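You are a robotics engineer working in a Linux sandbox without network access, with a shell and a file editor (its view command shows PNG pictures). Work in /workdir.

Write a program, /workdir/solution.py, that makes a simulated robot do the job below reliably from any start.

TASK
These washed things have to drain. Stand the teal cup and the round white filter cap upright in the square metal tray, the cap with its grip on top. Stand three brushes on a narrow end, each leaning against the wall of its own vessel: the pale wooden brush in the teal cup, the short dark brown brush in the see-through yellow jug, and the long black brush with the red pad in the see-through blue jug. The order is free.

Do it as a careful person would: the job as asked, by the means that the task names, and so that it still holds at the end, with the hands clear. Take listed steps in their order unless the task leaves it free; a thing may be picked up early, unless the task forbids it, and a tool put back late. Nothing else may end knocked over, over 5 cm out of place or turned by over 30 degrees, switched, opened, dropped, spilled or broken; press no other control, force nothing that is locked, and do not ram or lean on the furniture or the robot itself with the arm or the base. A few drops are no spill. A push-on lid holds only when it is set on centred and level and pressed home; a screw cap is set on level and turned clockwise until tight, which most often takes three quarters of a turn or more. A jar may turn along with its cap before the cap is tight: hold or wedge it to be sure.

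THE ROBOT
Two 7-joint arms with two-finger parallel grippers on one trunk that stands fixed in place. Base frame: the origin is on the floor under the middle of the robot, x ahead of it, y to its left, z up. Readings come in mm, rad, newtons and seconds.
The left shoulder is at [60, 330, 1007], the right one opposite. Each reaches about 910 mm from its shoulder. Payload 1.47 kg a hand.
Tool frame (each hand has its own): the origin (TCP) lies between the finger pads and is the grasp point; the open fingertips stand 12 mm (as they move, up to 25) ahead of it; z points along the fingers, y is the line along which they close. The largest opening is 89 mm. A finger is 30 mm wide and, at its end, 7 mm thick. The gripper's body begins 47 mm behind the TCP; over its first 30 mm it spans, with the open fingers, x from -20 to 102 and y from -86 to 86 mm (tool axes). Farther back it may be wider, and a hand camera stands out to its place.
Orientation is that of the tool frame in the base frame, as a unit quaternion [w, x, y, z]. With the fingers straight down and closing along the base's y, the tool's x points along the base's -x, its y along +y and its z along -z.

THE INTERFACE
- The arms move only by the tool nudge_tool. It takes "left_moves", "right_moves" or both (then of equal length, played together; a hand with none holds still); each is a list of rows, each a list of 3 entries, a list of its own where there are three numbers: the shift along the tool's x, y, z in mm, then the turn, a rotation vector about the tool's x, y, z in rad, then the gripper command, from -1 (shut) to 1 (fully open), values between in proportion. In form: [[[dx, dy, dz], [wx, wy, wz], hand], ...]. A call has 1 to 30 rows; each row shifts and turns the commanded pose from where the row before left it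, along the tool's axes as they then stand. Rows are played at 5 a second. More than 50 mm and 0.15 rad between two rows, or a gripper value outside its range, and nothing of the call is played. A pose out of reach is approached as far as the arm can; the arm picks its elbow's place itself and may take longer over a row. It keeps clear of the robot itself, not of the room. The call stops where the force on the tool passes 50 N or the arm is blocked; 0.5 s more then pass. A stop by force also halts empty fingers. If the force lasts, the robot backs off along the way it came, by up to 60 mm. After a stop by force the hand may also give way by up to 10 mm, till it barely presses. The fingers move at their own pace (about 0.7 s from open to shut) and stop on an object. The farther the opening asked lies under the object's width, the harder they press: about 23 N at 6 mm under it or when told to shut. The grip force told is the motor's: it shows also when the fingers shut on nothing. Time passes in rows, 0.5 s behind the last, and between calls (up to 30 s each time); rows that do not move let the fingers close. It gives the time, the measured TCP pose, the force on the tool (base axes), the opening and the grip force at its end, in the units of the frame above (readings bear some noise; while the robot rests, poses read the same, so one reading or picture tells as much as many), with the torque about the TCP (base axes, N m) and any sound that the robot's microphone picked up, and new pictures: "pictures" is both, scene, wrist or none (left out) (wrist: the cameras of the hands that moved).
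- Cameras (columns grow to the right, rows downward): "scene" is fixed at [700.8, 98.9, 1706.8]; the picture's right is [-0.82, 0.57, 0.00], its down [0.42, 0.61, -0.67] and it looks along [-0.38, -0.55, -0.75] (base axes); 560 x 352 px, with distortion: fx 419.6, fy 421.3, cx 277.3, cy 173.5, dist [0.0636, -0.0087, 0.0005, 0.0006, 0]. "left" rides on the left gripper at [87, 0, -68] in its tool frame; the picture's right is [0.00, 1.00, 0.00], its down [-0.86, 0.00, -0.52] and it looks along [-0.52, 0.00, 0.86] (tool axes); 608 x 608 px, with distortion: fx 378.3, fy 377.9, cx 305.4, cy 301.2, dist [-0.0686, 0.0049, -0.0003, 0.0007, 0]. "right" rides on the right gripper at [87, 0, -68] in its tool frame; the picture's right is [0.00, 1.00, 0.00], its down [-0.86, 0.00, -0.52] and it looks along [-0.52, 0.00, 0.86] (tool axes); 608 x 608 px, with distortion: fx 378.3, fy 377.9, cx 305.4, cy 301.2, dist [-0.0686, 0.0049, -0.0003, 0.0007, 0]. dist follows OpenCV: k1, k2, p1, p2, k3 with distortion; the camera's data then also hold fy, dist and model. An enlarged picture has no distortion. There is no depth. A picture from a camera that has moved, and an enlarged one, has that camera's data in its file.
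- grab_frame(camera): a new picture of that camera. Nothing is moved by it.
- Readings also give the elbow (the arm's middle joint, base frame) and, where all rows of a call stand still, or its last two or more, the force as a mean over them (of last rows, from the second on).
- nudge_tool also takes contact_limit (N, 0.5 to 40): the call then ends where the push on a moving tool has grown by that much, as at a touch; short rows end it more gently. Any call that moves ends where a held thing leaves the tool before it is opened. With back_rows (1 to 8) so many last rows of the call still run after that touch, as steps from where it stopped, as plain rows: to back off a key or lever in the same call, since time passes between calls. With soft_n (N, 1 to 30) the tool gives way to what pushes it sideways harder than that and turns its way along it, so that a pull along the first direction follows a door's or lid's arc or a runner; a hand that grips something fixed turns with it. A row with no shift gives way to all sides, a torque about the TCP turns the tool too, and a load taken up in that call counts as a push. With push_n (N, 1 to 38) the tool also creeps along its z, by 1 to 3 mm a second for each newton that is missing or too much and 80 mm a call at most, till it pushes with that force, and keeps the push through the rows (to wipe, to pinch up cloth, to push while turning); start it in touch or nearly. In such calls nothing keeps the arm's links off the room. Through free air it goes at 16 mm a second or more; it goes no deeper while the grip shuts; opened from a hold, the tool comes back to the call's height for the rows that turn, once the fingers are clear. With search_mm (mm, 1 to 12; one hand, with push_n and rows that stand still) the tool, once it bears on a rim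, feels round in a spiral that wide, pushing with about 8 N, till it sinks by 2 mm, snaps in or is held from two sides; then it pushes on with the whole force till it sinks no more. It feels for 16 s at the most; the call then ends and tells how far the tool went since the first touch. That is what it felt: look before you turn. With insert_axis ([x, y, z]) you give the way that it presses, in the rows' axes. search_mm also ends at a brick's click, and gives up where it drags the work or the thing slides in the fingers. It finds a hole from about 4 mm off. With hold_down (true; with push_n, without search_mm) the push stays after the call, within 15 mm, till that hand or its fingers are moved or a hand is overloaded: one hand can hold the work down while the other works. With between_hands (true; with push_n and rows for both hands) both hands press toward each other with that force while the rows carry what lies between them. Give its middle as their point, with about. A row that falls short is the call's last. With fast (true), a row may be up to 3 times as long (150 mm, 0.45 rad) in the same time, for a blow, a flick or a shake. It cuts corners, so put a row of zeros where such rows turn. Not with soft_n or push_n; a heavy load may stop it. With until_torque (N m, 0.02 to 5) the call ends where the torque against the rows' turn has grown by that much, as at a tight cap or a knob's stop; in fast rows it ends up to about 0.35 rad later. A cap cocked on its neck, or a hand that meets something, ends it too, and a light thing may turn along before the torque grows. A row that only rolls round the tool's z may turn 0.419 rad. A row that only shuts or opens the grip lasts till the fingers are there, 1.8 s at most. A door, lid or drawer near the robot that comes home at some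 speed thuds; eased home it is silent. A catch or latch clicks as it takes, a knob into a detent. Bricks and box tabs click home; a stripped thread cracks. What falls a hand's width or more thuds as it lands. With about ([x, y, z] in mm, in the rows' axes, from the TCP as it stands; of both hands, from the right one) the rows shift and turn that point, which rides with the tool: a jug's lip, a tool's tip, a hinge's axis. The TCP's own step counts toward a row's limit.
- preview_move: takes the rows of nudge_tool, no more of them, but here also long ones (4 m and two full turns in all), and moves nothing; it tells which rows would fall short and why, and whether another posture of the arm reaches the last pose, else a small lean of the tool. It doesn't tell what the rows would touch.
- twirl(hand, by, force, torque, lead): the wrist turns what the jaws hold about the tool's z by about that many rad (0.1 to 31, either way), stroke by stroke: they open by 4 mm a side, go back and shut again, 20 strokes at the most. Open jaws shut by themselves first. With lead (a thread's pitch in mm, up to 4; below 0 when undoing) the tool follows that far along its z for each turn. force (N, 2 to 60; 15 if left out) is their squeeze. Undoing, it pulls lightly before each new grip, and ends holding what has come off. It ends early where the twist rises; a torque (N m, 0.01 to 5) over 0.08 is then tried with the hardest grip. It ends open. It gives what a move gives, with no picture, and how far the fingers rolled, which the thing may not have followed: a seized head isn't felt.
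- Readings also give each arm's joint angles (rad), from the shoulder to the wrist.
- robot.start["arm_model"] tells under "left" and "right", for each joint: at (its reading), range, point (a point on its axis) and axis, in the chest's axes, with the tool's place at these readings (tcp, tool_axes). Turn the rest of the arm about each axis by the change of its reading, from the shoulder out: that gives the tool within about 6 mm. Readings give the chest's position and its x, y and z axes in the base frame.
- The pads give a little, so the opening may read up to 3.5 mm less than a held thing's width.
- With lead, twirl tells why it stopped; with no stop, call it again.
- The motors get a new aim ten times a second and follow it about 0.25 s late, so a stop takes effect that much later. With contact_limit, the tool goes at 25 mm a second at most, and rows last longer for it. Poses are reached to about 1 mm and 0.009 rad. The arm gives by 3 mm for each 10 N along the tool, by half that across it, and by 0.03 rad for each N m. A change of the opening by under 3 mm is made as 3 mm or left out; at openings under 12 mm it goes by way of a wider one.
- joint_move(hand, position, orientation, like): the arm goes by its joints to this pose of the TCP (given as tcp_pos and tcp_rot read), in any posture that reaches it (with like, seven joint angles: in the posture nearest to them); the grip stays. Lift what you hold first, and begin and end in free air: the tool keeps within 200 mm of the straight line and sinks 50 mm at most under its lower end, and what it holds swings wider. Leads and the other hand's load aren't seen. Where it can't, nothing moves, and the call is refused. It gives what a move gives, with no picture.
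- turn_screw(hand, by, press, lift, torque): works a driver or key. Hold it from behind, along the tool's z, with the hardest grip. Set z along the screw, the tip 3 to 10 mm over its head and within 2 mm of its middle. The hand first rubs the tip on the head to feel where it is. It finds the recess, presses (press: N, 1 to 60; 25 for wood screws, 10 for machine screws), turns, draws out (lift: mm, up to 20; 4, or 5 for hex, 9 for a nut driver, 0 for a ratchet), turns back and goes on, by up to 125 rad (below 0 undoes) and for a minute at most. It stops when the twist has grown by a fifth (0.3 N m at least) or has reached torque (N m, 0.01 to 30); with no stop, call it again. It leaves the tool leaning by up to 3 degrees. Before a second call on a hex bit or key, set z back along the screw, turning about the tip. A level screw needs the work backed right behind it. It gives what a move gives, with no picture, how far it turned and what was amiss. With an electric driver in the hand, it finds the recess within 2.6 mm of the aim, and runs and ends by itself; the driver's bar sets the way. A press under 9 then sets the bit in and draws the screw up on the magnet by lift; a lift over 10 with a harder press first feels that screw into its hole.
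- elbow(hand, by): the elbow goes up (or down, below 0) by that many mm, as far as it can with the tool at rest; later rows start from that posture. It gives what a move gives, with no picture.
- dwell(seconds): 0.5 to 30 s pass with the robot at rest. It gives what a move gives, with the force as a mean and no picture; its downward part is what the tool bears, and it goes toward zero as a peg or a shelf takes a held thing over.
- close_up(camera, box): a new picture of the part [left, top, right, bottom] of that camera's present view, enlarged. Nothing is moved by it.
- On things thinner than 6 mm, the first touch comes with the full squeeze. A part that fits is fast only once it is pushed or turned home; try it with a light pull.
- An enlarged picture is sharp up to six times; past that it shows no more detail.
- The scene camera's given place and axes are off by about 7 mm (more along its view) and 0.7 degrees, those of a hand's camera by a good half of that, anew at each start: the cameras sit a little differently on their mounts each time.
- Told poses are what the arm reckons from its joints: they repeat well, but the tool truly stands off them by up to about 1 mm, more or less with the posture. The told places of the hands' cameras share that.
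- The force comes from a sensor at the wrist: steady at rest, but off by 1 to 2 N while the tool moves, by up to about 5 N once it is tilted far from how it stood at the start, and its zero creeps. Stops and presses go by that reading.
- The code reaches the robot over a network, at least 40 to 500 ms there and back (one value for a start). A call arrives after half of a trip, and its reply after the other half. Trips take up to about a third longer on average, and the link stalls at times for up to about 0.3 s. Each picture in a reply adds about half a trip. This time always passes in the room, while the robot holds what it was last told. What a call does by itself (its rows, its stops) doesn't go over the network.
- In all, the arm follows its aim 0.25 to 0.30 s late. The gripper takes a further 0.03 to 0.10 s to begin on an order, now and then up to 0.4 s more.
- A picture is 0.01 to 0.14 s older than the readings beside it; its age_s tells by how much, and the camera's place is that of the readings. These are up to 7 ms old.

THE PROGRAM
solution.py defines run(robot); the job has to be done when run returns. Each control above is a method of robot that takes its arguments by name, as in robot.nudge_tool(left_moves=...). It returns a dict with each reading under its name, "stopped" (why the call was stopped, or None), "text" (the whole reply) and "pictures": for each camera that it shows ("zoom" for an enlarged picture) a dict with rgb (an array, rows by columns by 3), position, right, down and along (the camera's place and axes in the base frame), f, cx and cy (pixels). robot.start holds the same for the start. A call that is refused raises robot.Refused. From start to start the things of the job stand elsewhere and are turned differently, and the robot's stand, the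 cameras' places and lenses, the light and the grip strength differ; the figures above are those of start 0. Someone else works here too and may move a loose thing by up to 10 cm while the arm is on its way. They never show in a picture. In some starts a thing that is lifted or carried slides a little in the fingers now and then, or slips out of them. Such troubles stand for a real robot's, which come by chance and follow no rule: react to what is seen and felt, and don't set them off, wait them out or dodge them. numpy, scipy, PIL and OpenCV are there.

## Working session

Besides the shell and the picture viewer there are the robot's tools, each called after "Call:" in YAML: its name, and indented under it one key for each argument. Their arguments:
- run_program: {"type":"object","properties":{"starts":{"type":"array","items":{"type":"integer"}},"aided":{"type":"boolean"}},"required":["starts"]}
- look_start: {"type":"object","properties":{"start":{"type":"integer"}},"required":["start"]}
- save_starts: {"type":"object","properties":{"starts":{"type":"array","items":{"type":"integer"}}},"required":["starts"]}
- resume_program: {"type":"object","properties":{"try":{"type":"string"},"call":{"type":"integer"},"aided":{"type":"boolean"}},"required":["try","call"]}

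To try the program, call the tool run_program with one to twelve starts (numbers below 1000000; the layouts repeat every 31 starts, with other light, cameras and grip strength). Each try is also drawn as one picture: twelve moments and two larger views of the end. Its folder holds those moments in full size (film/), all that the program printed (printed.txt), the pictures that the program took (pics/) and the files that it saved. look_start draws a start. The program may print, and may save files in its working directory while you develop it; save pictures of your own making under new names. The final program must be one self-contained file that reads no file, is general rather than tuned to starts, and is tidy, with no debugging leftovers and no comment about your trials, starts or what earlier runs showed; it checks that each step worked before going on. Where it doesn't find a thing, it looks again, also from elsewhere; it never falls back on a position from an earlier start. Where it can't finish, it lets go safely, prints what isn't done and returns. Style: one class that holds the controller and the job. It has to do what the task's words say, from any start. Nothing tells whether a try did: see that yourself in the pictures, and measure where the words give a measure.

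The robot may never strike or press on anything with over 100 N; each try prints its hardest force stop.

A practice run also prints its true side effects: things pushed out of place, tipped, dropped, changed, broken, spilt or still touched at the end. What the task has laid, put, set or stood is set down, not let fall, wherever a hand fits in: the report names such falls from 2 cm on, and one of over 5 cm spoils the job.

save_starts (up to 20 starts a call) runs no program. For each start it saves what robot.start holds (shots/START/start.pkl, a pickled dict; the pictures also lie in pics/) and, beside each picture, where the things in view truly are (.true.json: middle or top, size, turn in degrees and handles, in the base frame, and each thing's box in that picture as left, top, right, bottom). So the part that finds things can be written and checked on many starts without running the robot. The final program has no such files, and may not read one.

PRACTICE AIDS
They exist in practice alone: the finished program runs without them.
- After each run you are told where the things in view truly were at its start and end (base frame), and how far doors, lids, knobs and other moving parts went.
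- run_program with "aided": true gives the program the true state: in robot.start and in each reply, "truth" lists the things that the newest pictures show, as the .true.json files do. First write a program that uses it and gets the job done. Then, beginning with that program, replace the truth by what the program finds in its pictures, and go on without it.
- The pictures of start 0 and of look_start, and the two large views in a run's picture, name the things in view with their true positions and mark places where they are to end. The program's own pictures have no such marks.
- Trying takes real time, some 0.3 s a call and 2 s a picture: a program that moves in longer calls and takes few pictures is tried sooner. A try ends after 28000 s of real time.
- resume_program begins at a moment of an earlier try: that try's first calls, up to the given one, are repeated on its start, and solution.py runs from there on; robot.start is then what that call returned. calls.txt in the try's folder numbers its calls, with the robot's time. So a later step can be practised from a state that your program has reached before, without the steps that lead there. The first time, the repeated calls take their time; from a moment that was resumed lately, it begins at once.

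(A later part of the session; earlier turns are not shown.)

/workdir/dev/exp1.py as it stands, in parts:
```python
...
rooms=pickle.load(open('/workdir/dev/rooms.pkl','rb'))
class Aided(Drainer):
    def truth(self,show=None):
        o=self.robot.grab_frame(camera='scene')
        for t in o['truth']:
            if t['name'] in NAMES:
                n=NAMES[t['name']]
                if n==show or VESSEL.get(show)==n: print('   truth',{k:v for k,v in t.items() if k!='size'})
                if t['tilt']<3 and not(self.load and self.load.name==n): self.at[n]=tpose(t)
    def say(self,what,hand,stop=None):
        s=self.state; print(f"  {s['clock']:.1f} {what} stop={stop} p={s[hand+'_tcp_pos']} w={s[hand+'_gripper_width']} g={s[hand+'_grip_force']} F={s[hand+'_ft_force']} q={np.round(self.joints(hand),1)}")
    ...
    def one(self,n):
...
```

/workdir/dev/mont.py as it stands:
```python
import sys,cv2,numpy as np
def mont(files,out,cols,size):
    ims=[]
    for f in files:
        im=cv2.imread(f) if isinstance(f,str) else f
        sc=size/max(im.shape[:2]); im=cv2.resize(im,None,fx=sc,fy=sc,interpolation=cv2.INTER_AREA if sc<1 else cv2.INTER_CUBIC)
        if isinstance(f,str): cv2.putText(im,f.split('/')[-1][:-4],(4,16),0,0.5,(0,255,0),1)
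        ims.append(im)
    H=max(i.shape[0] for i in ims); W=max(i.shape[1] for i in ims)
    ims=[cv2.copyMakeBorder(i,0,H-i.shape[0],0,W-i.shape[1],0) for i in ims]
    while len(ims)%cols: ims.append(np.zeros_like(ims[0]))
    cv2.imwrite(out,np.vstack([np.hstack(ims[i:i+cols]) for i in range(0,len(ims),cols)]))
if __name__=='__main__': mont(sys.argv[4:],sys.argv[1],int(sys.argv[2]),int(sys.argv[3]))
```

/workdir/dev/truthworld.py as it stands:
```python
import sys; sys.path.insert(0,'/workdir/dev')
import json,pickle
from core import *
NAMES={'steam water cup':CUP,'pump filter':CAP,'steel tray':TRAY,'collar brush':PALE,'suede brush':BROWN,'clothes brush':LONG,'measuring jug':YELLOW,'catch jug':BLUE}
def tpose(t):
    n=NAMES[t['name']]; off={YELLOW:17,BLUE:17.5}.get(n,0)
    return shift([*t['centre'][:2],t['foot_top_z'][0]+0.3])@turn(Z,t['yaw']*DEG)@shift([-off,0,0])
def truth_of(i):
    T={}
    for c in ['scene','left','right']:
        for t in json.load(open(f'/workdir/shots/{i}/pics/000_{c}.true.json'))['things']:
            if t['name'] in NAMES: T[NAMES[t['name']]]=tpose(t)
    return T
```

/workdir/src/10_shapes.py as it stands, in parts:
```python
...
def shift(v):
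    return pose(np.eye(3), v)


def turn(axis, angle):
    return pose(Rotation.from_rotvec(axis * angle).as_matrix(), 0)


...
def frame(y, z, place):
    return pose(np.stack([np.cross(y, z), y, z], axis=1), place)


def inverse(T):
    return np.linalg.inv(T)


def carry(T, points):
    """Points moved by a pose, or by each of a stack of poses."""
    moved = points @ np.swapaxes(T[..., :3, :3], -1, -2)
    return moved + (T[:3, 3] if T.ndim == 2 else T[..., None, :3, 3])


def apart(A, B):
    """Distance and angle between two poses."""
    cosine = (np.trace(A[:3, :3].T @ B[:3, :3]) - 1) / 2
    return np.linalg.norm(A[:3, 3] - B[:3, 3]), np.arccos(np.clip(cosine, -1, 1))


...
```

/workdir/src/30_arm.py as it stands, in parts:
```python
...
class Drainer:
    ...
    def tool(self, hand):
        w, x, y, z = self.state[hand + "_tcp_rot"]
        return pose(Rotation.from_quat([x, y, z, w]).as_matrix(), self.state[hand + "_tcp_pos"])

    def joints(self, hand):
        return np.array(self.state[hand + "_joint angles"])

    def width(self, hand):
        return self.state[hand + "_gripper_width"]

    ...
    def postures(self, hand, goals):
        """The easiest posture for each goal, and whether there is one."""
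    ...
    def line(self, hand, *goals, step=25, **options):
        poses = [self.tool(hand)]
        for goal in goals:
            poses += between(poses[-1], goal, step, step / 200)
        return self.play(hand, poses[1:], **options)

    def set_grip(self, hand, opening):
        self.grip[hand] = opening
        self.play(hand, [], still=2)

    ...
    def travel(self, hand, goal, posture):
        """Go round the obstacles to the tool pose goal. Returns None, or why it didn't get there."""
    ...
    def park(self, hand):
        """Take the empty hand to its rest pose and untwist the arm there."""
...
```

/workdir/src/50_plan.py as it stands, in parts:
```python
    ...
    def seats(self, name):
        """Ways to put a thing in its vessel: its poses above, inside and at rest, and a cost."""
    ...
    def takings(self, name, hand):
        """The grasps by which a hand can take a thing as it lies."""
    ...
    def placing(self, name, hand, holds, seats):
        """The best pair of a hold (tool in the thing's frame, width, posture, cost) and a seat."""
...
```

Call:
run_program:
  starts: [13]
  aided: true

```text
start 13: the program ran to its end; ended at 181 s after 110 calls; force stops 0; side effects: catch jug tipped; catch jug was pushed out of place; lint brush is still touched; picture: runs/008_start13/film.png
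truly, at the start (base frame, mm): clothes brush middle [510.0, -65.0, 915.0], turned 89.0 degrees; catch jug middle [788.0, -56.0, 962.0], turned -116.0 degrees; suede brush middle [612.0, 12.0, 925.0], turned -3.0 degrees; measuring jug middle [675.0, 165.0, 955.0], turned 107.0 degrees; steam water cup middle [620.0, -81.0, 938.0], turned -1.0 degrees; steel tray middle [735.0, -264.0, 927.0], turned -1.0 degrees; pump filter middle [551.0, -308.0, 923.0], turned 106.0 degrees; collar brush middle [468.0, -261.0, 925.0], turned 91.0 degrees
truly, at the end (base frame, mm): clothes brush middle [294.0, -327.0, 1176.0], turned -4.0 degrees; catch jug middle [745.0, -155.0, 966.0], turned -173.0 degrees; suede brush middle [686.0, 150.0, 956.0], turned -168.0 degrees; measuring jug middle [675.0, 165.0, 955.0], turned 107.0 degrees; steam water cup middle [657.0, -93.0, 938.0], turned -5.0 degrees; steel tray middle [732.0, -292.0, 927.0], turned -3.0 degrees; pump filter middle [675.0, -343.0, 927.0], turned 87.0 degrees; collar brush middle [659.0, -80.0, 965.0], turned 84.0 degrees
truly, parts that move: top rag chest drawer slides from 0 (shut) to 475 (open) mm: 0 at the start, 0 to 0 on the way, 0 at the end; softener pump slides from 0 (shut) to 18 (open) mm: -0 at the start, -0 to -0 on the way, -0 at the end; detergent pump slides from 0 (shut) to 18 (open) mm: -0 at the start, -0 to -0 on the way, -0 at the end; oxy bleach pump slides from 0 (shut) to 18 (open) mm: -0 at the start, -0 to -0 on the way, -0 at the end; dial turns from 0 (shut) to 355 (open) degrees: 0 at the start, 0 to 0 on the way, 0 at the end; second rag chest drawer slides from 0 (shut) to 475 (open) mm: 0 at the start, 0 to 0 on the way, 0 at the end; water distiller switch turns from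 -7 (shut) to 7 (open) degrees: -7 at the start, -7 to -7 on the way, -7 at the end; water distiller head turns from 0 (shut) to 100 (open) degrees: -0 at the start, -0 to -0 on the way, -0 at the end
.1] q=[ 0.3  0.6  0.1  1.4 -0.4  0.1  0.4]
  162.3 floor stop=stopped in row 6 (right hand): the force on the tool changed by as much as was asked; the commanded pose now lies on the row's line, as far along as the tool got p=[807.7, -36.7, 1092.9] w=45.2 g=22.7 F=[-0.3, -1.3, 1.3] q=[ 0.3  0.6  0.1  1.4 -0.4  0.1  0.4]
     dz 1.9815410553928814
   truth {'name': 'clothes brush', 'centre': [812.0, -35.0, 1030.0], 'yaw': 19.0, 'tilt': 75, 'foot_top_z': [908.0, 1151.0]}
   truth {'name': 'catch jug', 'centre': [788.0, -56.0, 962.0], 'yaw': -116.0, 'tilt': 0, 'foot_top_z': [904.0, 1020.0], 'handles': [[760.0, -114.0, 969.0]]}
  163.5 open stop=None p=[807.8, -36.6, 1092.9] w=45.2 g=22.5 F=[-0.4, -1.3, 1.0] q=[ 0.3  0.6  0.1  1.4 -0.4  0.1  0.4]
   truth {'name': 'clothes brush', 'centre': [812.0, -35.0, 1030.0], 'yaw': 19.0, 'tilt': 75, 'foot_top_z': [908.0, 1151.0]}
   truth {'name': 'catch jug', 'centre': [788.0, -56.0, 962.0], 'yaw': -116.0, 'tilt': 0, 'foot_top_z': [904.0, 1020.0], 'handles': [[760.0, -114.0, 969.0]]}
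  165.5 away stop=None p=[758.7, -52.9, 1120.7] w=45.2 g=22.8 F=[-0.5, -1.1, -0.4] q=[ 0.3  0.4  0.1  1.6 -0.4  0.1  0.4]
   truth {'name': 'clothes brush', 'centre': [769.0, -50.0, 1057.0], 'yaw': 20.0, 'tilt': 83, 'foot_top_z': [934.0, 1179.0]}
   truth {'name': 'catch jug', 'centre': [771.0, -62.0, 962.0], 'yaw': -116.0, 'tilt': 0, 'foot_top_z': [904.0, 1020.0], 'handles': [[743.0, -120.0, 969.0]]}
   truth {'name': 'steel tray', 'centre': [732.0, -292.0, 927.0], 'yaw': -3.0, 'tilt': 0, 'foot_top_z': [904.0, 949.0]}
   truth {'name': 'pump filter', 'centre': [675.0, -343.0, 927.0], 'yaw': 87.0, 'tilt': 0, 'foot_top_z': [908.0, 946.0]}
   truth {'name': 'steam water cup', 'centre': [657.0, -93.0, 938.0], 'yaw': -5.0, 'tilt': 0, 'foot_top_z': [904.0, 971.0]}
   truth {'name': 'collar brush', 'centre': [659.0, -80.0, 965.0], 'yaw': 84.0, 'tilt': 68, 'foot_top_z': [901.0, 1028.0]}
   truth {'name': 'suede brush', 'centre': [686.0, 150.0, 956.0], 'yaw': -168.0, 'tilt': 71, 'foot_top_z': [902.0, 1011.0]}
   truth {'name': 'measuring jug', 'centre': [675.0, 165.0, 955.0], 'yaw': 107.0, 'tilt': 0, 'foot_top_z': [904.0, 1005.0], 'handles': [[658.0, 221.0, 961.0]]}
   truth {'name': 'clothes brush', 'centre': [294.0, -327.0, 1176.0], 'yaw': -4.0, 'tilt': 55, 'foot_top_z': [1069.0, 1283.0]}
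   truth {'name': 'catch jug', 'centre': [745.0, -155.0, 966.0], 'yaw': -173.0, 'tilt': 49, 'foot_top_z': [863.0, 1069.0], 'handles': [[690.0, -166.0, 933.0]]}
```

```bash
cd /workdir; R=$(ls -d runs/* | tail -1); sed -e "s/'name': //; s/'centre'//; s/'foot_top_z'/z/; s/, 'handles.*//; s/\.0\b//g" $R/printed.txt | grep -v "steel tray" | cut -c1-190
```

```text
  3.5 park stop=None p=[329.3, 330.4, 1234.2] w=88.8 g=0.1 F=[0.1, -0.1, -0.1] q=[-0.  -0.5  0.   1.7  0.   1.9 -0. ]
  6.9 park stop=None p=[329.6, -330.6, 1234.1] w=88.8 g=0 F=[-0.1, -0.1, -0.1] q=[ 0.  -0.5 -0.   1.7 -0.   1.9  0. ]
teal cup right 1.1 tilts 4 4 grasp [ -0. -40.  64.]
  11.9 pre stop=None p=[618.7, -126, 1041.5] w=28.7 g=0 F=[-0.3, -0.4, 0.3] q=[ 0.2  0.4  0.2  1.3 -0.   1.4  0.4]
     planned [ 619.2 -126.4 1043.1] [0.3 0.4 0.  1.3 0.1 1.4 0.3]
  14.3 down stop=None p=[623.4, -120.5, 994.4] w=26.7 g=7.3 F=[-1.3, -1.5, 29.9] q=[ 0.2  0.4  0.2  1.5 -0.   1.2  0.4]
  20 shut stop=None p=[624.7, -124.8, 994.6] w=0 g=6.9 F=[-1.7, -6.4, 31.5] q=[ 0.2  0.4  0.2  1.5 -0.   1.2  0.4]
  21.6 lift stop=stopped in row 4 (right hand): the held thing left the tool; the commanded pose is now the measured one p=[615.4, -118.4, 994.1] w=0 g=0 F=[-0.2, 0, 1.2] q=[ 0.2  0.4  0.2  
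   truth {'steam water cup', : [667, -92, 944], 'yaw': -1, 'tilt': 6, z: [903, 985]}
  26.8 above stop=None p=[681.7, -283.3, 1035.6] w=0.3 g=0.1 F=[-0.4, -0.2, 0.1] q=[ 0.1  0.5 -0.   1.2  0.1  1.4  1.1]
   truth {'steam water cup', : [667, -92, 938], 'yaw': -1, 'tilt': 0, z: [904, 971]}
     planned [ 681.8 -283.2 1036.3] [0.1 0.5 0.  1.2 0.  1.4 1.1]
  30 in stop=None p=[681.7, -283.1, 979.5] w=0.3 g=0 F=[-0.1, -0.4, 0.6] q=[ 0.1  0.5 -0.   1.4  0.1  1.2  1.1]
  31.2 lean stop=None p=[681.8, -283, 974.1] w=0.3 g=0.1 F=[-0.2, -0.3, 0.3] q=[ 0.1  0.5 -0.   1.4  0.   1.2  1.1]
  34 floor stop=None p=[681.8, -283, 964.3] w=0.3 g=0 F=[-0.3, -0.5, 0.3] q=[ 0.1  0.5 -0.   1.4  0.1  1.2  1.1]
     dz -5.975589671416287
   truth {'steam water cup', : [667, -92, 938], 'yaw': -1, 'tilt': 0, z: [904, 971]}
  35.3 open stop=None p=[681.9, -283.6, 964.7] w=12.5 g=0.1 F=[-0.3, -0.3, 0.5] q=[ 0.1  0.5 -0.   1.4  0.1  1.2  1.1]
   truth {'steam water cup', : [667, -92, 938], 'yaw': -1, 'tilt': 0, z: [904, 971]}
  37.6 away stop=None p=[677.6, -285, 1030.2] w=12.5 g=0.1 F=[-0.4, -0.2, 0.2] q=[ 0.1  0.5 -0.   1.3  0.1  1.4  1.1]
   truth {'steam water cup', : [667, -92, 938], 'yaw': -1, 'tilt': 0, z: [904, 971]}
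filter cap right 1.8 tilts 10 10 grasp [-3.  0. 44.]
  41.2 pre stop=None p=[555.6, -322.9, 1020.9] w=36.3 g=0.1 F=[-0.4, -0.1, 0.4] q=[ 0.   0.1 -0.1  1.8  0.2  1.3  1.2]
     planned [ 555.4 -323.4 1022.1] [-0.1  0.1  0.   1.8  0.2  1.3  1.2]
  43.6 down stop=None p=[551.3, -310.8, 949.2] w=36.3 g=0.2 F=[-0.4, -0.3, 0.3] q=[ 0.   0.1 -0.1  1.9  0.2  1.1  1.2]
  45 shut stop=None p=[551.3, -310.8, 949.3] w=9.9 g=23.1 F=[-0.5, -0.2, 0.5] q=[ 0.   0.1 -0.1  1.9  0.2  1.1  1.2]
  46.7 lift stop=None p=[552.4, -311.1, 992.4] w=9.9 g=22.8 F=[-0.4, -0.2, -0.2] q=[ 0.   0.1 -0.1  1.8  0.2  1.3  1.2]
   truth {'pump filter', : [552, -308, 967], 'yaw': 106, 'tilt': 1, z: [947, 986]}
  49.2 above stop=None p=[679.8, -320.2, 1016.4] w=9.9 g=22.6 F=[-0.5, -0.3, 0] q=[ 0.   0.5 -0.1  1.2  0.2  1.4  1.5]
   truth {'pump filter', : [680, -317, 990], 'yaw': 89, 'tilt': 0, z: [971, 1009]}
     planned [ 680.  -320.  1016.2] [-0.   0.5 -0.   1.2  0.2  1.4  1.5]
  52.5 in stop=None p=[679.9, -319.9, 958.9] w=9.9 g=23.1 F=[-0.3, -0.2, -0.1] q=[ 0.   0.5 -0.1  1.3  0.2  1.3  1.5]
  53.5 lean stop=None p=[679.7, -319.8, 954.2] w=9.9 g=22.8 F=[-0.5, -0.3, -0.1] q=[ 0.   0.5 -0.1  1.4  0.2  1.3  1.4]
  55 floor stop=stopped in row 5 (right hand): the force on the tool changed by as much as was asked; the commanded pose now lies on the row's line, as far along as the tool got p=[680, -319
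     dz 3.4014353320239934
   truth {'pump filter', : [680, -317, 928], 'yaw': 89, 'tilt': 1, z: [908, 947]}
  56.3 open stop=None p=[680, -319.9, 953.6] w=19.1 g=0 F=[-0.3, -0.2, 0.4] q=[ 0.   0.5 -0.1  1.4  0.2  1.3  1.4]
   truth {'pump filter', : [680, -317, 927], 'yaw': 89, 'tilt': 0, z: [908, 946]}
  58.4 away stop=None p=[680, -330.2, 1009] w=19.1 g=0.1 F=[-0.3, -0.4, 0.4] q=[ 0.   0.5 -0.1  1.2  0.2  1.4  1.5]
   truth {'pump filter', : [680, -317, 927], 'yaw': 89, 'tilt': 0, z: [908, 946]}
/workdir/dev/core.py:555: RuntimeWarning: divide by zero encountered in divide
  return (spare / rate)[rate < -0.3].max(), (spare / rate)[rate > 0.3].min()
pale wooden brush right 1.6 tilts 25 47 grasp [50.  0. 41.]
  67.5 pre stop=None p=[465.9, -179.3, 1013.7] w=61.1 g=0.1 F=[0.1, -0.5, -0.1] q=[ 0.2  0.   0.3  1.9 -0.4  1.5 -0.9]
     planned [ 466.6 -179.6 1013.5] [ 0.6  0.   0.   1.9 -0.4  1.5 -0.9]
  69.9 down stop=None p=[467.4, -211.8, 945.7] w=61.1 g=0.1 F=[-0.2, -0.5, -0.2] q=[ 0.2  0.   0.3  2.1 -0.4  1.3 -0.9]
  71.3 shut stop=None p=[467.5, -211.7, 945.8] w=36 g=22.7 F=[-0.4, -0.5, -0.2] q=[ 0.2  0.   0.3  2.1 -0.4  1.3 -0.9]
  73 lift stop=None p=[467.2, -210.8, 990.9] w=36 g=23.1 F=[-0.3, -0.2, -1] q=[ 0.2 -0.   0.3  2.  -0.4  1.4 -1. ]
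   truth {'steam water cup', : [667, -92, 938], 'yaw': -1, 'tilt': 0, z: [904, 971]}
   truth {'collar brush', : [468, -260, 971], 'yaw': 91, 'tilt': 0, z: [949, 992]}
  77.6 above stop=None p=[667.2, -99.6, 1102.8] w=36 g=23.3 F=[-0.5, -0.2, 0] q=[-0.2  0.5  0.3  1.3  0.9  1.3 -1.7]
   truth {'steam water cup', : [667, -92, 938], 'yaw': -1, 'tilt': 0, z: [904, 971]}
   truth {'collar brush', : [667, -86, 1052], 'yaw': 87, 'tilt': 82, z: [989, 1114]}
     planned [ 666.9  -99.2 1103.5] [ 0.1  0.5 -0.   1.3  1.   1.4 -1.7]
  81.5 in stop=None p=[667.3, -99.9, 1027.1] w=36 g=22.8 F=[-0.7, -0.2, 0.1] q=[-0.2  0.5  0.3  1.5  0.9  1.2 -1.8]
  83.7 lean stop=None p=[667.3, -87.5, 1021.2] w=36 g=23.7 F=[-0.7, -0.3, 0] q=[-0.1  0.5  0.3  1.4  0.7  1.2 -1.7]
  85.7 floor stop=stopped in row 7 (right hand): the force on the tool changed by as much as was asked; the commanded pose now lies on the row's line, as far along as the tool got p=[667.5, 
     dz 0.9885559095436065
   truth {'steam water cup', : [667, -92, 938], 'yaw': -1, 'tilt': 0, z: [904, 971]}
   truth {'collar brush', : [667, -83, 966], 'yaw': 88, 'tilt': 72, z: [902, 1030]}
  87 open stop=None p=[667.5, -87.6, 1018.3] w=45.2 g=0 F=[-0.7, -0.2, 0.7] q=[-0.1  0.5  0.3  1.4  0.7  1.2 -1.7]
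   truth {'steam water cup', : [667, -92, 938], 'yaw': -1, 'tilt': 0, z: [904, 971]}
   truth {'collar brush', : [667, -78, 965], 'yaw': 89, 'tilt': 68, z: [901, 1028]}
  89.1 away stop=None p=[665.6, -131.6, 1058.9] w=45.2 g=0 F=[-0.7, 0, 0.7] q=[-0.1  0.5  0.3  1.4  0.7  1.3 -1.7]
   truth {'steam water cup', : [667, -92, 938], 'yaw': -1, 'tilt': 0, z: [904, 971]}
   truth {'collar brush', : [667, -78, 965], 'yaw': 89, 'tilt': 68, z: [901, 1028]}
dark brown brush left 2.2 tilts 55 19 grasp [-44.   0.  37.]
  100.9 pre stop=None p=[506.9, 17.7, 985.1] w=62 g=0 F=[0.8, 0, 0.4] q=[ 1.2  0.3 -0.2  2.1  1.8 -0.7 -1.1]
     planned [506.5  17.5 984.8] [ 1.1  0.3 -0.   2.1  1.7 -0.8 -1.1]
  103.3 down stop=None p=[568.1, 14.4, 941.5] w=62 g=0.1 F=[0.5, -0.1, 0.5] q=[ 1.2  0.5 -0.3  2.   1.6 -0.6 -0.9]
  104.7 shut stop=None p=[568.1, 14.4, 941.5] w=36 g=22.4 F=[0.7, -0.2, 0.4] q=[ 1.2  0.5 -0.3  2.   1.6 -0.6 -0.9]
  106.6 lift stop=None p=[567.8, 14.5, 987] w=36 g=22.6 F=[0.7, -0.1, 0.2] q=[ 1.1  0.4 -0.2  1.8  1.9 -0.6 -1.3]
   truth {'suede brush', : [611, 12, 970], 'yaw': -3, 'tilt': 1, z: [949, 992]}
   truth {'measuring jug', : [675, 165, 955], 'yaw': 107, 'tilt': 0, z: [904, 1005]
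  115.2 above stop=None p=[672.2, 146.1, 1121.4] w=36 g=22.6 F=[0.4, -0.3, -0.8] q=[ 0.5  0.3 -0.1  1.4 -0.3  1.1 -2.4]
   truth {'suede brush', : [683, 150, 1077], 'yaw': -169, 'tilt': 84, z: [1025, 1129]}
   truth {'measuring jug', : [675, 165, 955], 'yaw': 107, 'tilt': 0, z: [904, 1005]
     planned [ 672.1  146.3 1121.6] [ 0.4  0.3 -0.   1.4 -0.3  1.1 -2.4]
  120.5 in stop=None p=[671.2, 145.6, 1011.1] w=36 g=23 F=[0.3, 0, -0.4] q=[ 0.5  0.3 -0.2  1.7 -0.4  0.8 -2.3]
  122.7 lean stop=None p=[678.6, 149, 1005.6] w=36 g=22.5 F=[-0.1, -0.1, -0.7] q=[ 0.4  0.4 -0.1  1.5 -0.2  1.  -2.4]
  124.7 floor stop=stopped in row 7 (left hand): the force on the tool changed by as much as was asked; the commanded pose now lies on the row's line, as far along as the tool got p=[679.2, 
     dz 1.04240387036441
   truth {'suede brush', : [683, 150, 957], 'yaw': -164, 'tilt': 74, z: [903, 1011]}
   truth {'measuring jug', : [675, 165, 955], 'yaw': 107, 'tilt': 0, z: [904, 1005]
  126 open stop=None p=[679.1, 148.8, 1002.9] w=45.2 g=0 F=[0, -0.3, 0.2] q=[ 0.4  0.4 -0.1  1.5 -0.2  1.  -2.4]
   truth {'suede brush', : [686, 150, 956], 'yaw': -168, 'tilt': 71, z: [902, 1011]}
   truth {'measuring jug', : [675, 165, 955], 'yaw': 107, 'tilt': 0, z: [904, 1005]
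  128.3 away stop=None p=[660.1, 142.1, 1058.8] w=45.2 g=0.1 F=[0.2, -0.4, 0.2] q=[ 0.4  0.3 -0.1  1.5 -0.2  1.1 -2.4]
   truth {'suede brush', : [686, 150, 956], 'yaw': -168, 'tilt': 71, z: [902, 1011]}
   truth {'measuring jug', : [675, 165, 955], 'yaw': 107, 'tilt': 0, z: [904, 1005]
long black brush right 1.7 tilts 15 60 grasp [60.  0. 32.]
  140.9 pre stop=None p=[511.2, 14.5, 1008] w=47.9 g=0 F=[-0.1, -0.4, -0.1] q=[ 0.5  0.5  0.4  1.2 -0.4  1.6 -0.7]
     planned [ 511.4   14.3 1008.5] [ 0.7  0.5 -0.   1.2 -0.2  1.6 -0.8]
  143.2 down stop=None p=[511.1, -5.1, 936] w=47.9 g=0 F=[-0.3, -0.3, 0.1] q=[ 0.4  0.5  0.4  1.5 -0.3  1.4 -0.7]
  144.9 shut stop=None p=[511.1, -5, 936.1] w=45.2 g=23.5 F=[-0.4, -0.3, 0.3] q=[ 0.4  0.5  0.4  1.5 -0.3  1.4 -0.7]
  146.7 lift stop=None p=[510.8, -4.9, 981.1] w=45.2 g=22.5 F=[-0.3, -0.4, -0.8] q=[ 0.4  0.5  0.4  1.4 -0.3  1.5 -0.7]
   truth {'clothes brush', : [510, -65, 960], 'yaw': 89, 'tilt': 0, z: [949, 971]}
   truth {'catch jug', : [788, -56, 962], 'yaw': -116, 'tilt': 0, z: [904, 1020]
  152.6 above stop=None p=[792.4, -42.5, 1225.4] w=45.2 g=23 F=[-0.1, -1.4, 0.1] q=[ 0.3  0.5  0.1  1.3 -0.4  0.2  0.3]
   truth {'clothes brush', : [806, -38, 1163], 'yaw': 16, 'tilt': 83, z: [1040, 1286]}
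   truth {'catch jug', : [788, -56, 962], 'yaw': -116, 'tilt': 0, z: [904, 1020]
     planned [ 791.5  -41.7 1225.8] [ 0.4  0.5 -0.   1.3 -0.2  0.2  0.2]
  158.5 in stop=None p=[790.8, -42.2, 1101.6] w=45.2 g=22.9 F=[-0.3, -1.4, 0.1] q=[ 0.5  0.5 -0.2  1.6 -0.4 -0.1  0.5]
  160.5 lean stop=None p=[807.8, -36.1, 1094.3] w=45.2 g=23.4 F=[-0.7, -1.2, -0.1] q=[ 0.3  0.6  0.1  1.4 -0.4  0.1  0.4]
  162.3 floor stop=stopped in row 6 (right hand): the force on the tool changed by as much as was asked; the commanded pose now lies on the row's line, as far along as the tool got p=[807.7,
     dz 1.9815410553928814
   truth {'clothes brush', : [812, -35, 1030], 'yaw': 19, 'tilt': 75, z: [908, 1151]}
   truth {'catch jug', : [788, -56, 962], 'yaw': -116, 'tilt': 0, z: [904, 1020]
  163.5 open stop=None p=[807.8, -36.6, 1092.9] w=45.2 g=22.5 F=[-0.4, -1.3, 1] q=[ 0.3  0.6  0.1  1.4 -0.4  0.1  0.4]
   truth {'clothes brush', : [812, -35, 1030], 'yaw': 19, 'tilt': 75, z: [908, 1151]}
   truth {'catch jug', : [788, -56, 962], 'yaw': -116, 'tilt': 0, z: [904, 1020]
  165.5 away stop=None p=[758.7, -52.9, 1120.7] w=45.2 g=22.8 F=[-0.5, -1.1, -0.4] q=[ 0.3  0.4  0.1  1.6 -0.4  0.1  0.4]
   truth {'clothes brush', : [769, -50, 1057], 'yaw': 20, 'tilt': 83, z: [934, 1179]}
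   truth {'catch jug', : [771, -62, 962], 'yaw': -116, 'tilt': 0, z: [904, 1020]
   truth {'pump filter', : [675, -343, 927], 'yaw': 87, 'tilt': 0, z: [908, 946]}
   truth {'steam water cup', : [657, -93, 938], 'yaw': -5, 'tilt': 0, z: [904, 971]}
   truth {'collar brush', : [659, -80, 965], 'yaw': 84, 'tilt': 68, z: [901, 1028]}
   truth {'suede brush', : [686, 150, 956], 'yaw': -168, 'tilt': 71, z: [902, 1011]}
   truth {'measuring jug', : [675, 165, 955], 'yaw': 107, 'tilt': 0, z: [904, 1005]
   truth {'clothes brush', : [294, -327, 1176], 'yaw': -4, 'tilt': 55, z: [1069, 1283]}
   truth {'catch jug', : [745, -155, 966], 'yaw': -173, 'tilt': 49, z: [863, 1069]
```

```bash
cd /workdir; grep "steel tray" runs/008_start13/printed.txt | cut -c1-90 | uniq -c; cat > dev/exp2.py <<'E'
from exp1 import *
class E2(Aided):
    def get(self,n):
        return [t for t in self.robot.grab_frame(camera='scene')['truth'] if NAMES.get(t['name'])==n][0]
    def take(self,n,h,pick):
        for _ in range(3):
            t=min(self.takings(n,h),key=pick); self.grip[h]=t.opening; old=self.at[n]
            self.travel(h,t.tools[0],t.postures[0]); self.truth()
            if apart(old,self.at[n])[0]<3: break
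            print('moved',n,old[:3,3],self.at[n][:3,3])
        self.line(h,t.tools[1],step=12,still=2); self.set_grip(h,0); self.say('shut',h)
        self.load=Record(name=n,hand=h,pose=inverse(self.tool(h))@self.at.pop(n)); self.line(h,shift(70*Z)@t.tools[1],step=15,still=3); self.say('lifted',h); return t
    def job(self,i):
        self.state0=self.state; self.truth(); self.room=rooms[i]; self.table=self.at[TRAY][2,3]
        for h in HANDS: self.park(h)
        h='right'; self.one(CUP) if 0 else None
        t=self.take(CUP,h,lambda t:t.cost); print(self.get(CUP))
        p=self.placing(CUP,h,[Record(tool=t.grasp.tool,width=3.5,posture=self.joints(h),cost=0)],self.seats(CUP))
        self.travel(h,p.tools[0],p.postures[0]); print(self.get(CUP)); self.line(h,p.tools[1]); self.line(h,shift(-6*Z)@p.tools[2],step=1,contact_limit=3); print(self.get(CUP))
        self.set_grip(h,14); self.load=None; self.line(h,p.tools[3]); print(self.get(CUP)); self.truth()
        self.grip[h]=85
        G=lambda x:self.at[LONG]@frame(Y,-Z,[x,0,28])
        self.go(h,shift(70*Z)@G(40)); self.truth()
        for x in (30,45,60,75,90,105):
            self.line(h,G(x)); self.set_grip(h,0); print('long',x,self.width(h),self.get(LONG)['yaw']); self.set_grip(h,85)
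        self.line(h,shift(70*Z)@G(105)); self.park(h)
        for n,h,spot,az in((BROWN,'left',[540,200],0),(PALE,'right',[540,-380],-30)):
            t=self.take(n,h,lambda t:t.cost+abs(np.arccos(-t.tools[1][2,2])/DEG-45)/3)
            k=0 if t.grasp.tool[0,3]>0 else np.pi
            toward=carry(turn(Z,az*DEG),X); H=self.load.pose
            def stood(lean,lift):
                T=turn(np.cross(Z,toward),lean*DEG)@frame(np.cross(-toward,Z),-toward,0)@turn(Z,k)
                return shift([*spot,self.table+lift-carry(T,MODELS[n].points)[:,2].min()])@T
            self.go(h,stood(10,60)@inverse(H)); err=0
            for lean in (8,10,12,14,16,18,-10,-14,-18):
                self.line(h,stood(lean+err,8)@inverse(H),step=10); self.line(h,stood(lean+err,-8)@inverse(H),step=1,contact_limit=3)
                a=self.get(n); self.set_grip(h,48); self.robot.dwell(seconds=1); b=self.get(n)
                sg=lambda t:(90-t['tilt'])*np.sign(np.cos((t['yaw']-az)*DEG)*(1 if k==0 else -1)+1e-9)
                print(n,'lean',lean,'held',sg(a),a['centre'],a['foot_top_z'],'free',sg(b),b['centre'],b['foot_top_z'])
                if b['tilt']<55: break
                self.set_grip(h,0); err+=sg(a)-sg(b)
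                self.line(h,shift(10*Z)@self.tool(h))
            self.set_grip(h,60); self.load=None; self.line(h,shift(80*Z)@self.tool(h)); self.park(h)
E
cat > solution.py <<'E'
import sys; sys.path.insert(0,'/workdir/dev')
import os; os.environ['OMP_NUM_THREADS']='1'; os.environ['OPENBLAS_NUM_THREADS']='1'
from exp2 import *
def run(robot):
    sys.stdout=open('log.txt','w',buffering=1); E2(robot).job(int(os.getcwd().split('start')[-1]))
E
```

```text
     10    truth {'name': 'steel tray', 'centre': [735.0, -264.0, 927.0], 'yaw': -1.0, 'tilt': 0, 
      1    truth {'name': 'steel tray', 'centre': [732.0, -292.0, 927.0], 'yaw': -3.0, 'tilt': 0, 
```

Call:
run_program:
  starts: [13]
  aided: true

```text
start 13: the program ran to its end; ended at 138 s after 83 calls; force stops 0; side effects: none; picture: runs/009_start13/film.png
truly, at the start (base frame, mm): clothes brush middle [510.0, -65.0, 915.0], turned 89.0 degrees; catch jug middle [788.0, -56.0, 962.0], turned -116.0 degrees; suede brush middle [612.0, 12.0, 925.0], turned -3.0 degrees; measuring jug middle [675.0, 165.0, 955.0], turned 107.0 degrees; steam water cup middle [620.0, -81.0, 938.0], turned -1.0 degrees; steel tray middle [735.0, -264.0, 927.0], turned -1.0 degrees; pump filter middle [551.0, -308.0, 923.0], turned 106.0 degrees; collar brush middle [468.0, -261.0, 925.0], turned 91.0 degrees
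truly, at the end (base frame, mm): clothes brush middle [511.0, -6.0, 915.0], turned 88.0 degrees; catch jug middle [788.0, -56.0, 962.0], turned -116.0 degrees; suede brush middle [567.0, 200.0, 925.0], turned -180.0 degrees; measuring jug middle [675.0, 165.0, 955.0], turned 107.0 degrees; steam water cup middle [717.0, -263.0, 942.0], turned -61.0 degrees; steel tray middle [735.0, -264.0, 927.0], turned -1.0 degrees; pump filter middle [551.0, -308.0, 923.0], turned 106.0 degrees; collar brush middle [570.0, -397.0, 925.0], turned -30.0 degrees
truly, parts that move: top rag chest drawer slides from 0 (shut) to 475 (open) mm: 0 at the start, 0 to 0 on the way, 0 at the end; softener pump slides from 0 (shut) to 18 (open) mm: -0 at the start, -0 to -0 on the way, -0 at the end; detergent pump slides from 0 (shut) to 18 (open) mm: -0 at the start, -0 to -0 on the way, -0 at the end; oxy bleach pump slides from 0 (shut) to 18 (open) mm: -0 at the start, -0 to -0 on the way, -0 at the end; dial turns from 0 (shut) to 355 (open) degrees: 0 at the start, 0 to 0 on the way, 0 at the end; second rag chest drawer slides from 0 (shut) to 475 (open) mm: 0 at the start, 0 to 0 on the way, 0 at the end; water distiller switch turns from -7 (shut) to 7 (open) degrees: -7 at the start, -7 to -7 on the way, -7 at the end
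```

```bash
cd /workdir; R=$(ls -d runs/* | tail -1); sed -e "s/'name': //; s/'centre'//; s/'foot_top_z'/z/; s/, 'handles.*//; s/\.0\b//g; s/'size': [^]]*],//" $R/log.txt | cut -c1-170
```

```text
  14.1 shut stop=None p=[618.9, -121.4, 967.9] w=2.6 g=19.9 F=[-0.3, -0.3, 0.1] q=[ 0.2  0.4  0.2  1.5 -0.   1.2  0.4]
  16.3 lifted stop=None p=[620.3, -122, 1038.1] w=2.6 g=20.1 F=[-0.3, -0.4, -0.6] q=[ 0.2  0.4  0.2  1.3 -0.   1.4  0.4]
{'steam water cup', : [621, -81, 1008],  'yaw': -1, 'tilt': 1, z: [974, 1042]}
{'steam water cup', : [717, -263, 1006],  'yaw': -61, 'tilt': 1, z: [972, 1040]}
{'steam water cup', : [717, -263, 942],  'yaw': -61, 'tilt': 1, z: [908, 976]}
{'steam water cup', : [717, -263, 942],  'yaw': -61, 'tilt': 0, z: [908, 975]}
long 30 47.9 89
long 45 60.1 89
long 60 60.1 88
long 75 56.8 89
long 90 52.5 88
long 105 47.5 88
moved dark brown brush [612.   12.  904.3] [620.   25.  904.3]
  74.3 shut stop=None p=[586.8, 35.9, 943.1] w=36 g=22.3 F=[0.3, 0, 0.2] q=[-0.   0.2  0.5  2.1 -1.4  0.2  1.4]
  76.5 lifted stop=None p=[585.2, 35, 1013.9] w=36 g=22.9 F=[0.4, 0, -0.2] q=[-0.1  0.1  0.6  2.2 -0.8  0.2  0.9]
dark brown brush lean 8 held 8 [520, 199, 954] [902, 1007] free 90 [567, 200, 925] [904, 946]
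  111.7 shut stop=None p=[466.8, -215.6, 943.6] w=36 g=22.7 F=[0.3, -0.5, -0.2] q=[ 0.1  0.2  0.5  2.  -0.7  1.6  2.4]
  113.9 lifted stop=None p=[467.4, -214.8, 1013.3] w=36 g=23.1 F=[-0.1, -0.7, -1] q=[ 0.1  0.1  0.5  1.9 -0.7  1.7  2.3]
pale wooden brush lean 8 held 8 [522, -370, 964] [902, 1026] free 90 [570, -397, 925] [904, 946]
```

```bash
cd /workdir; R=runs/009_start13; ls $R/pics/*.png | xargs -n1 basename | tr '\n' ' '; cat > dev/crop.py <<'E'
import sys,cv2,glob; sys.path.insert(0,'/workdir/dev')
from mont import mont
fs=sorted(glob.glob(sys.argv[1]+'/pics/*scene.png'))[int(sys.argv[2]):int(sys.argv[3])]
l,t,r,b=map(int,sys.argv[4:8]); ims=[]
for f in fs:
    im=cv2.resize(cv2.imread(f)[t:b,l:r],None,fx=2,fy=2); cv2.putText(im,f[-13:-10],(4,16),0,.5,(0,255,0),1); ims.append(im)
mont(ims,'/workdir/viz/a.png',4,2*(r-l))
E
python3 dev/crop.py $R 7 15 210 110 390 270
```

```text
000_left.png 000_right.png 000_scene.png 001_scene.png 006_scene.png 011_scene.png 013_scene.png 016_scene.png 019_scene.png 020_scene.png 022_scene.png 025_scene.png 030_scene.png 034_scene.png 038_scene.png 042_scene.png 046_scene.png 054_scene.png 056_scene.png 067_scene.png 070_scene.png 079_scene.png 089_scene.png 092_scene.png 
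```

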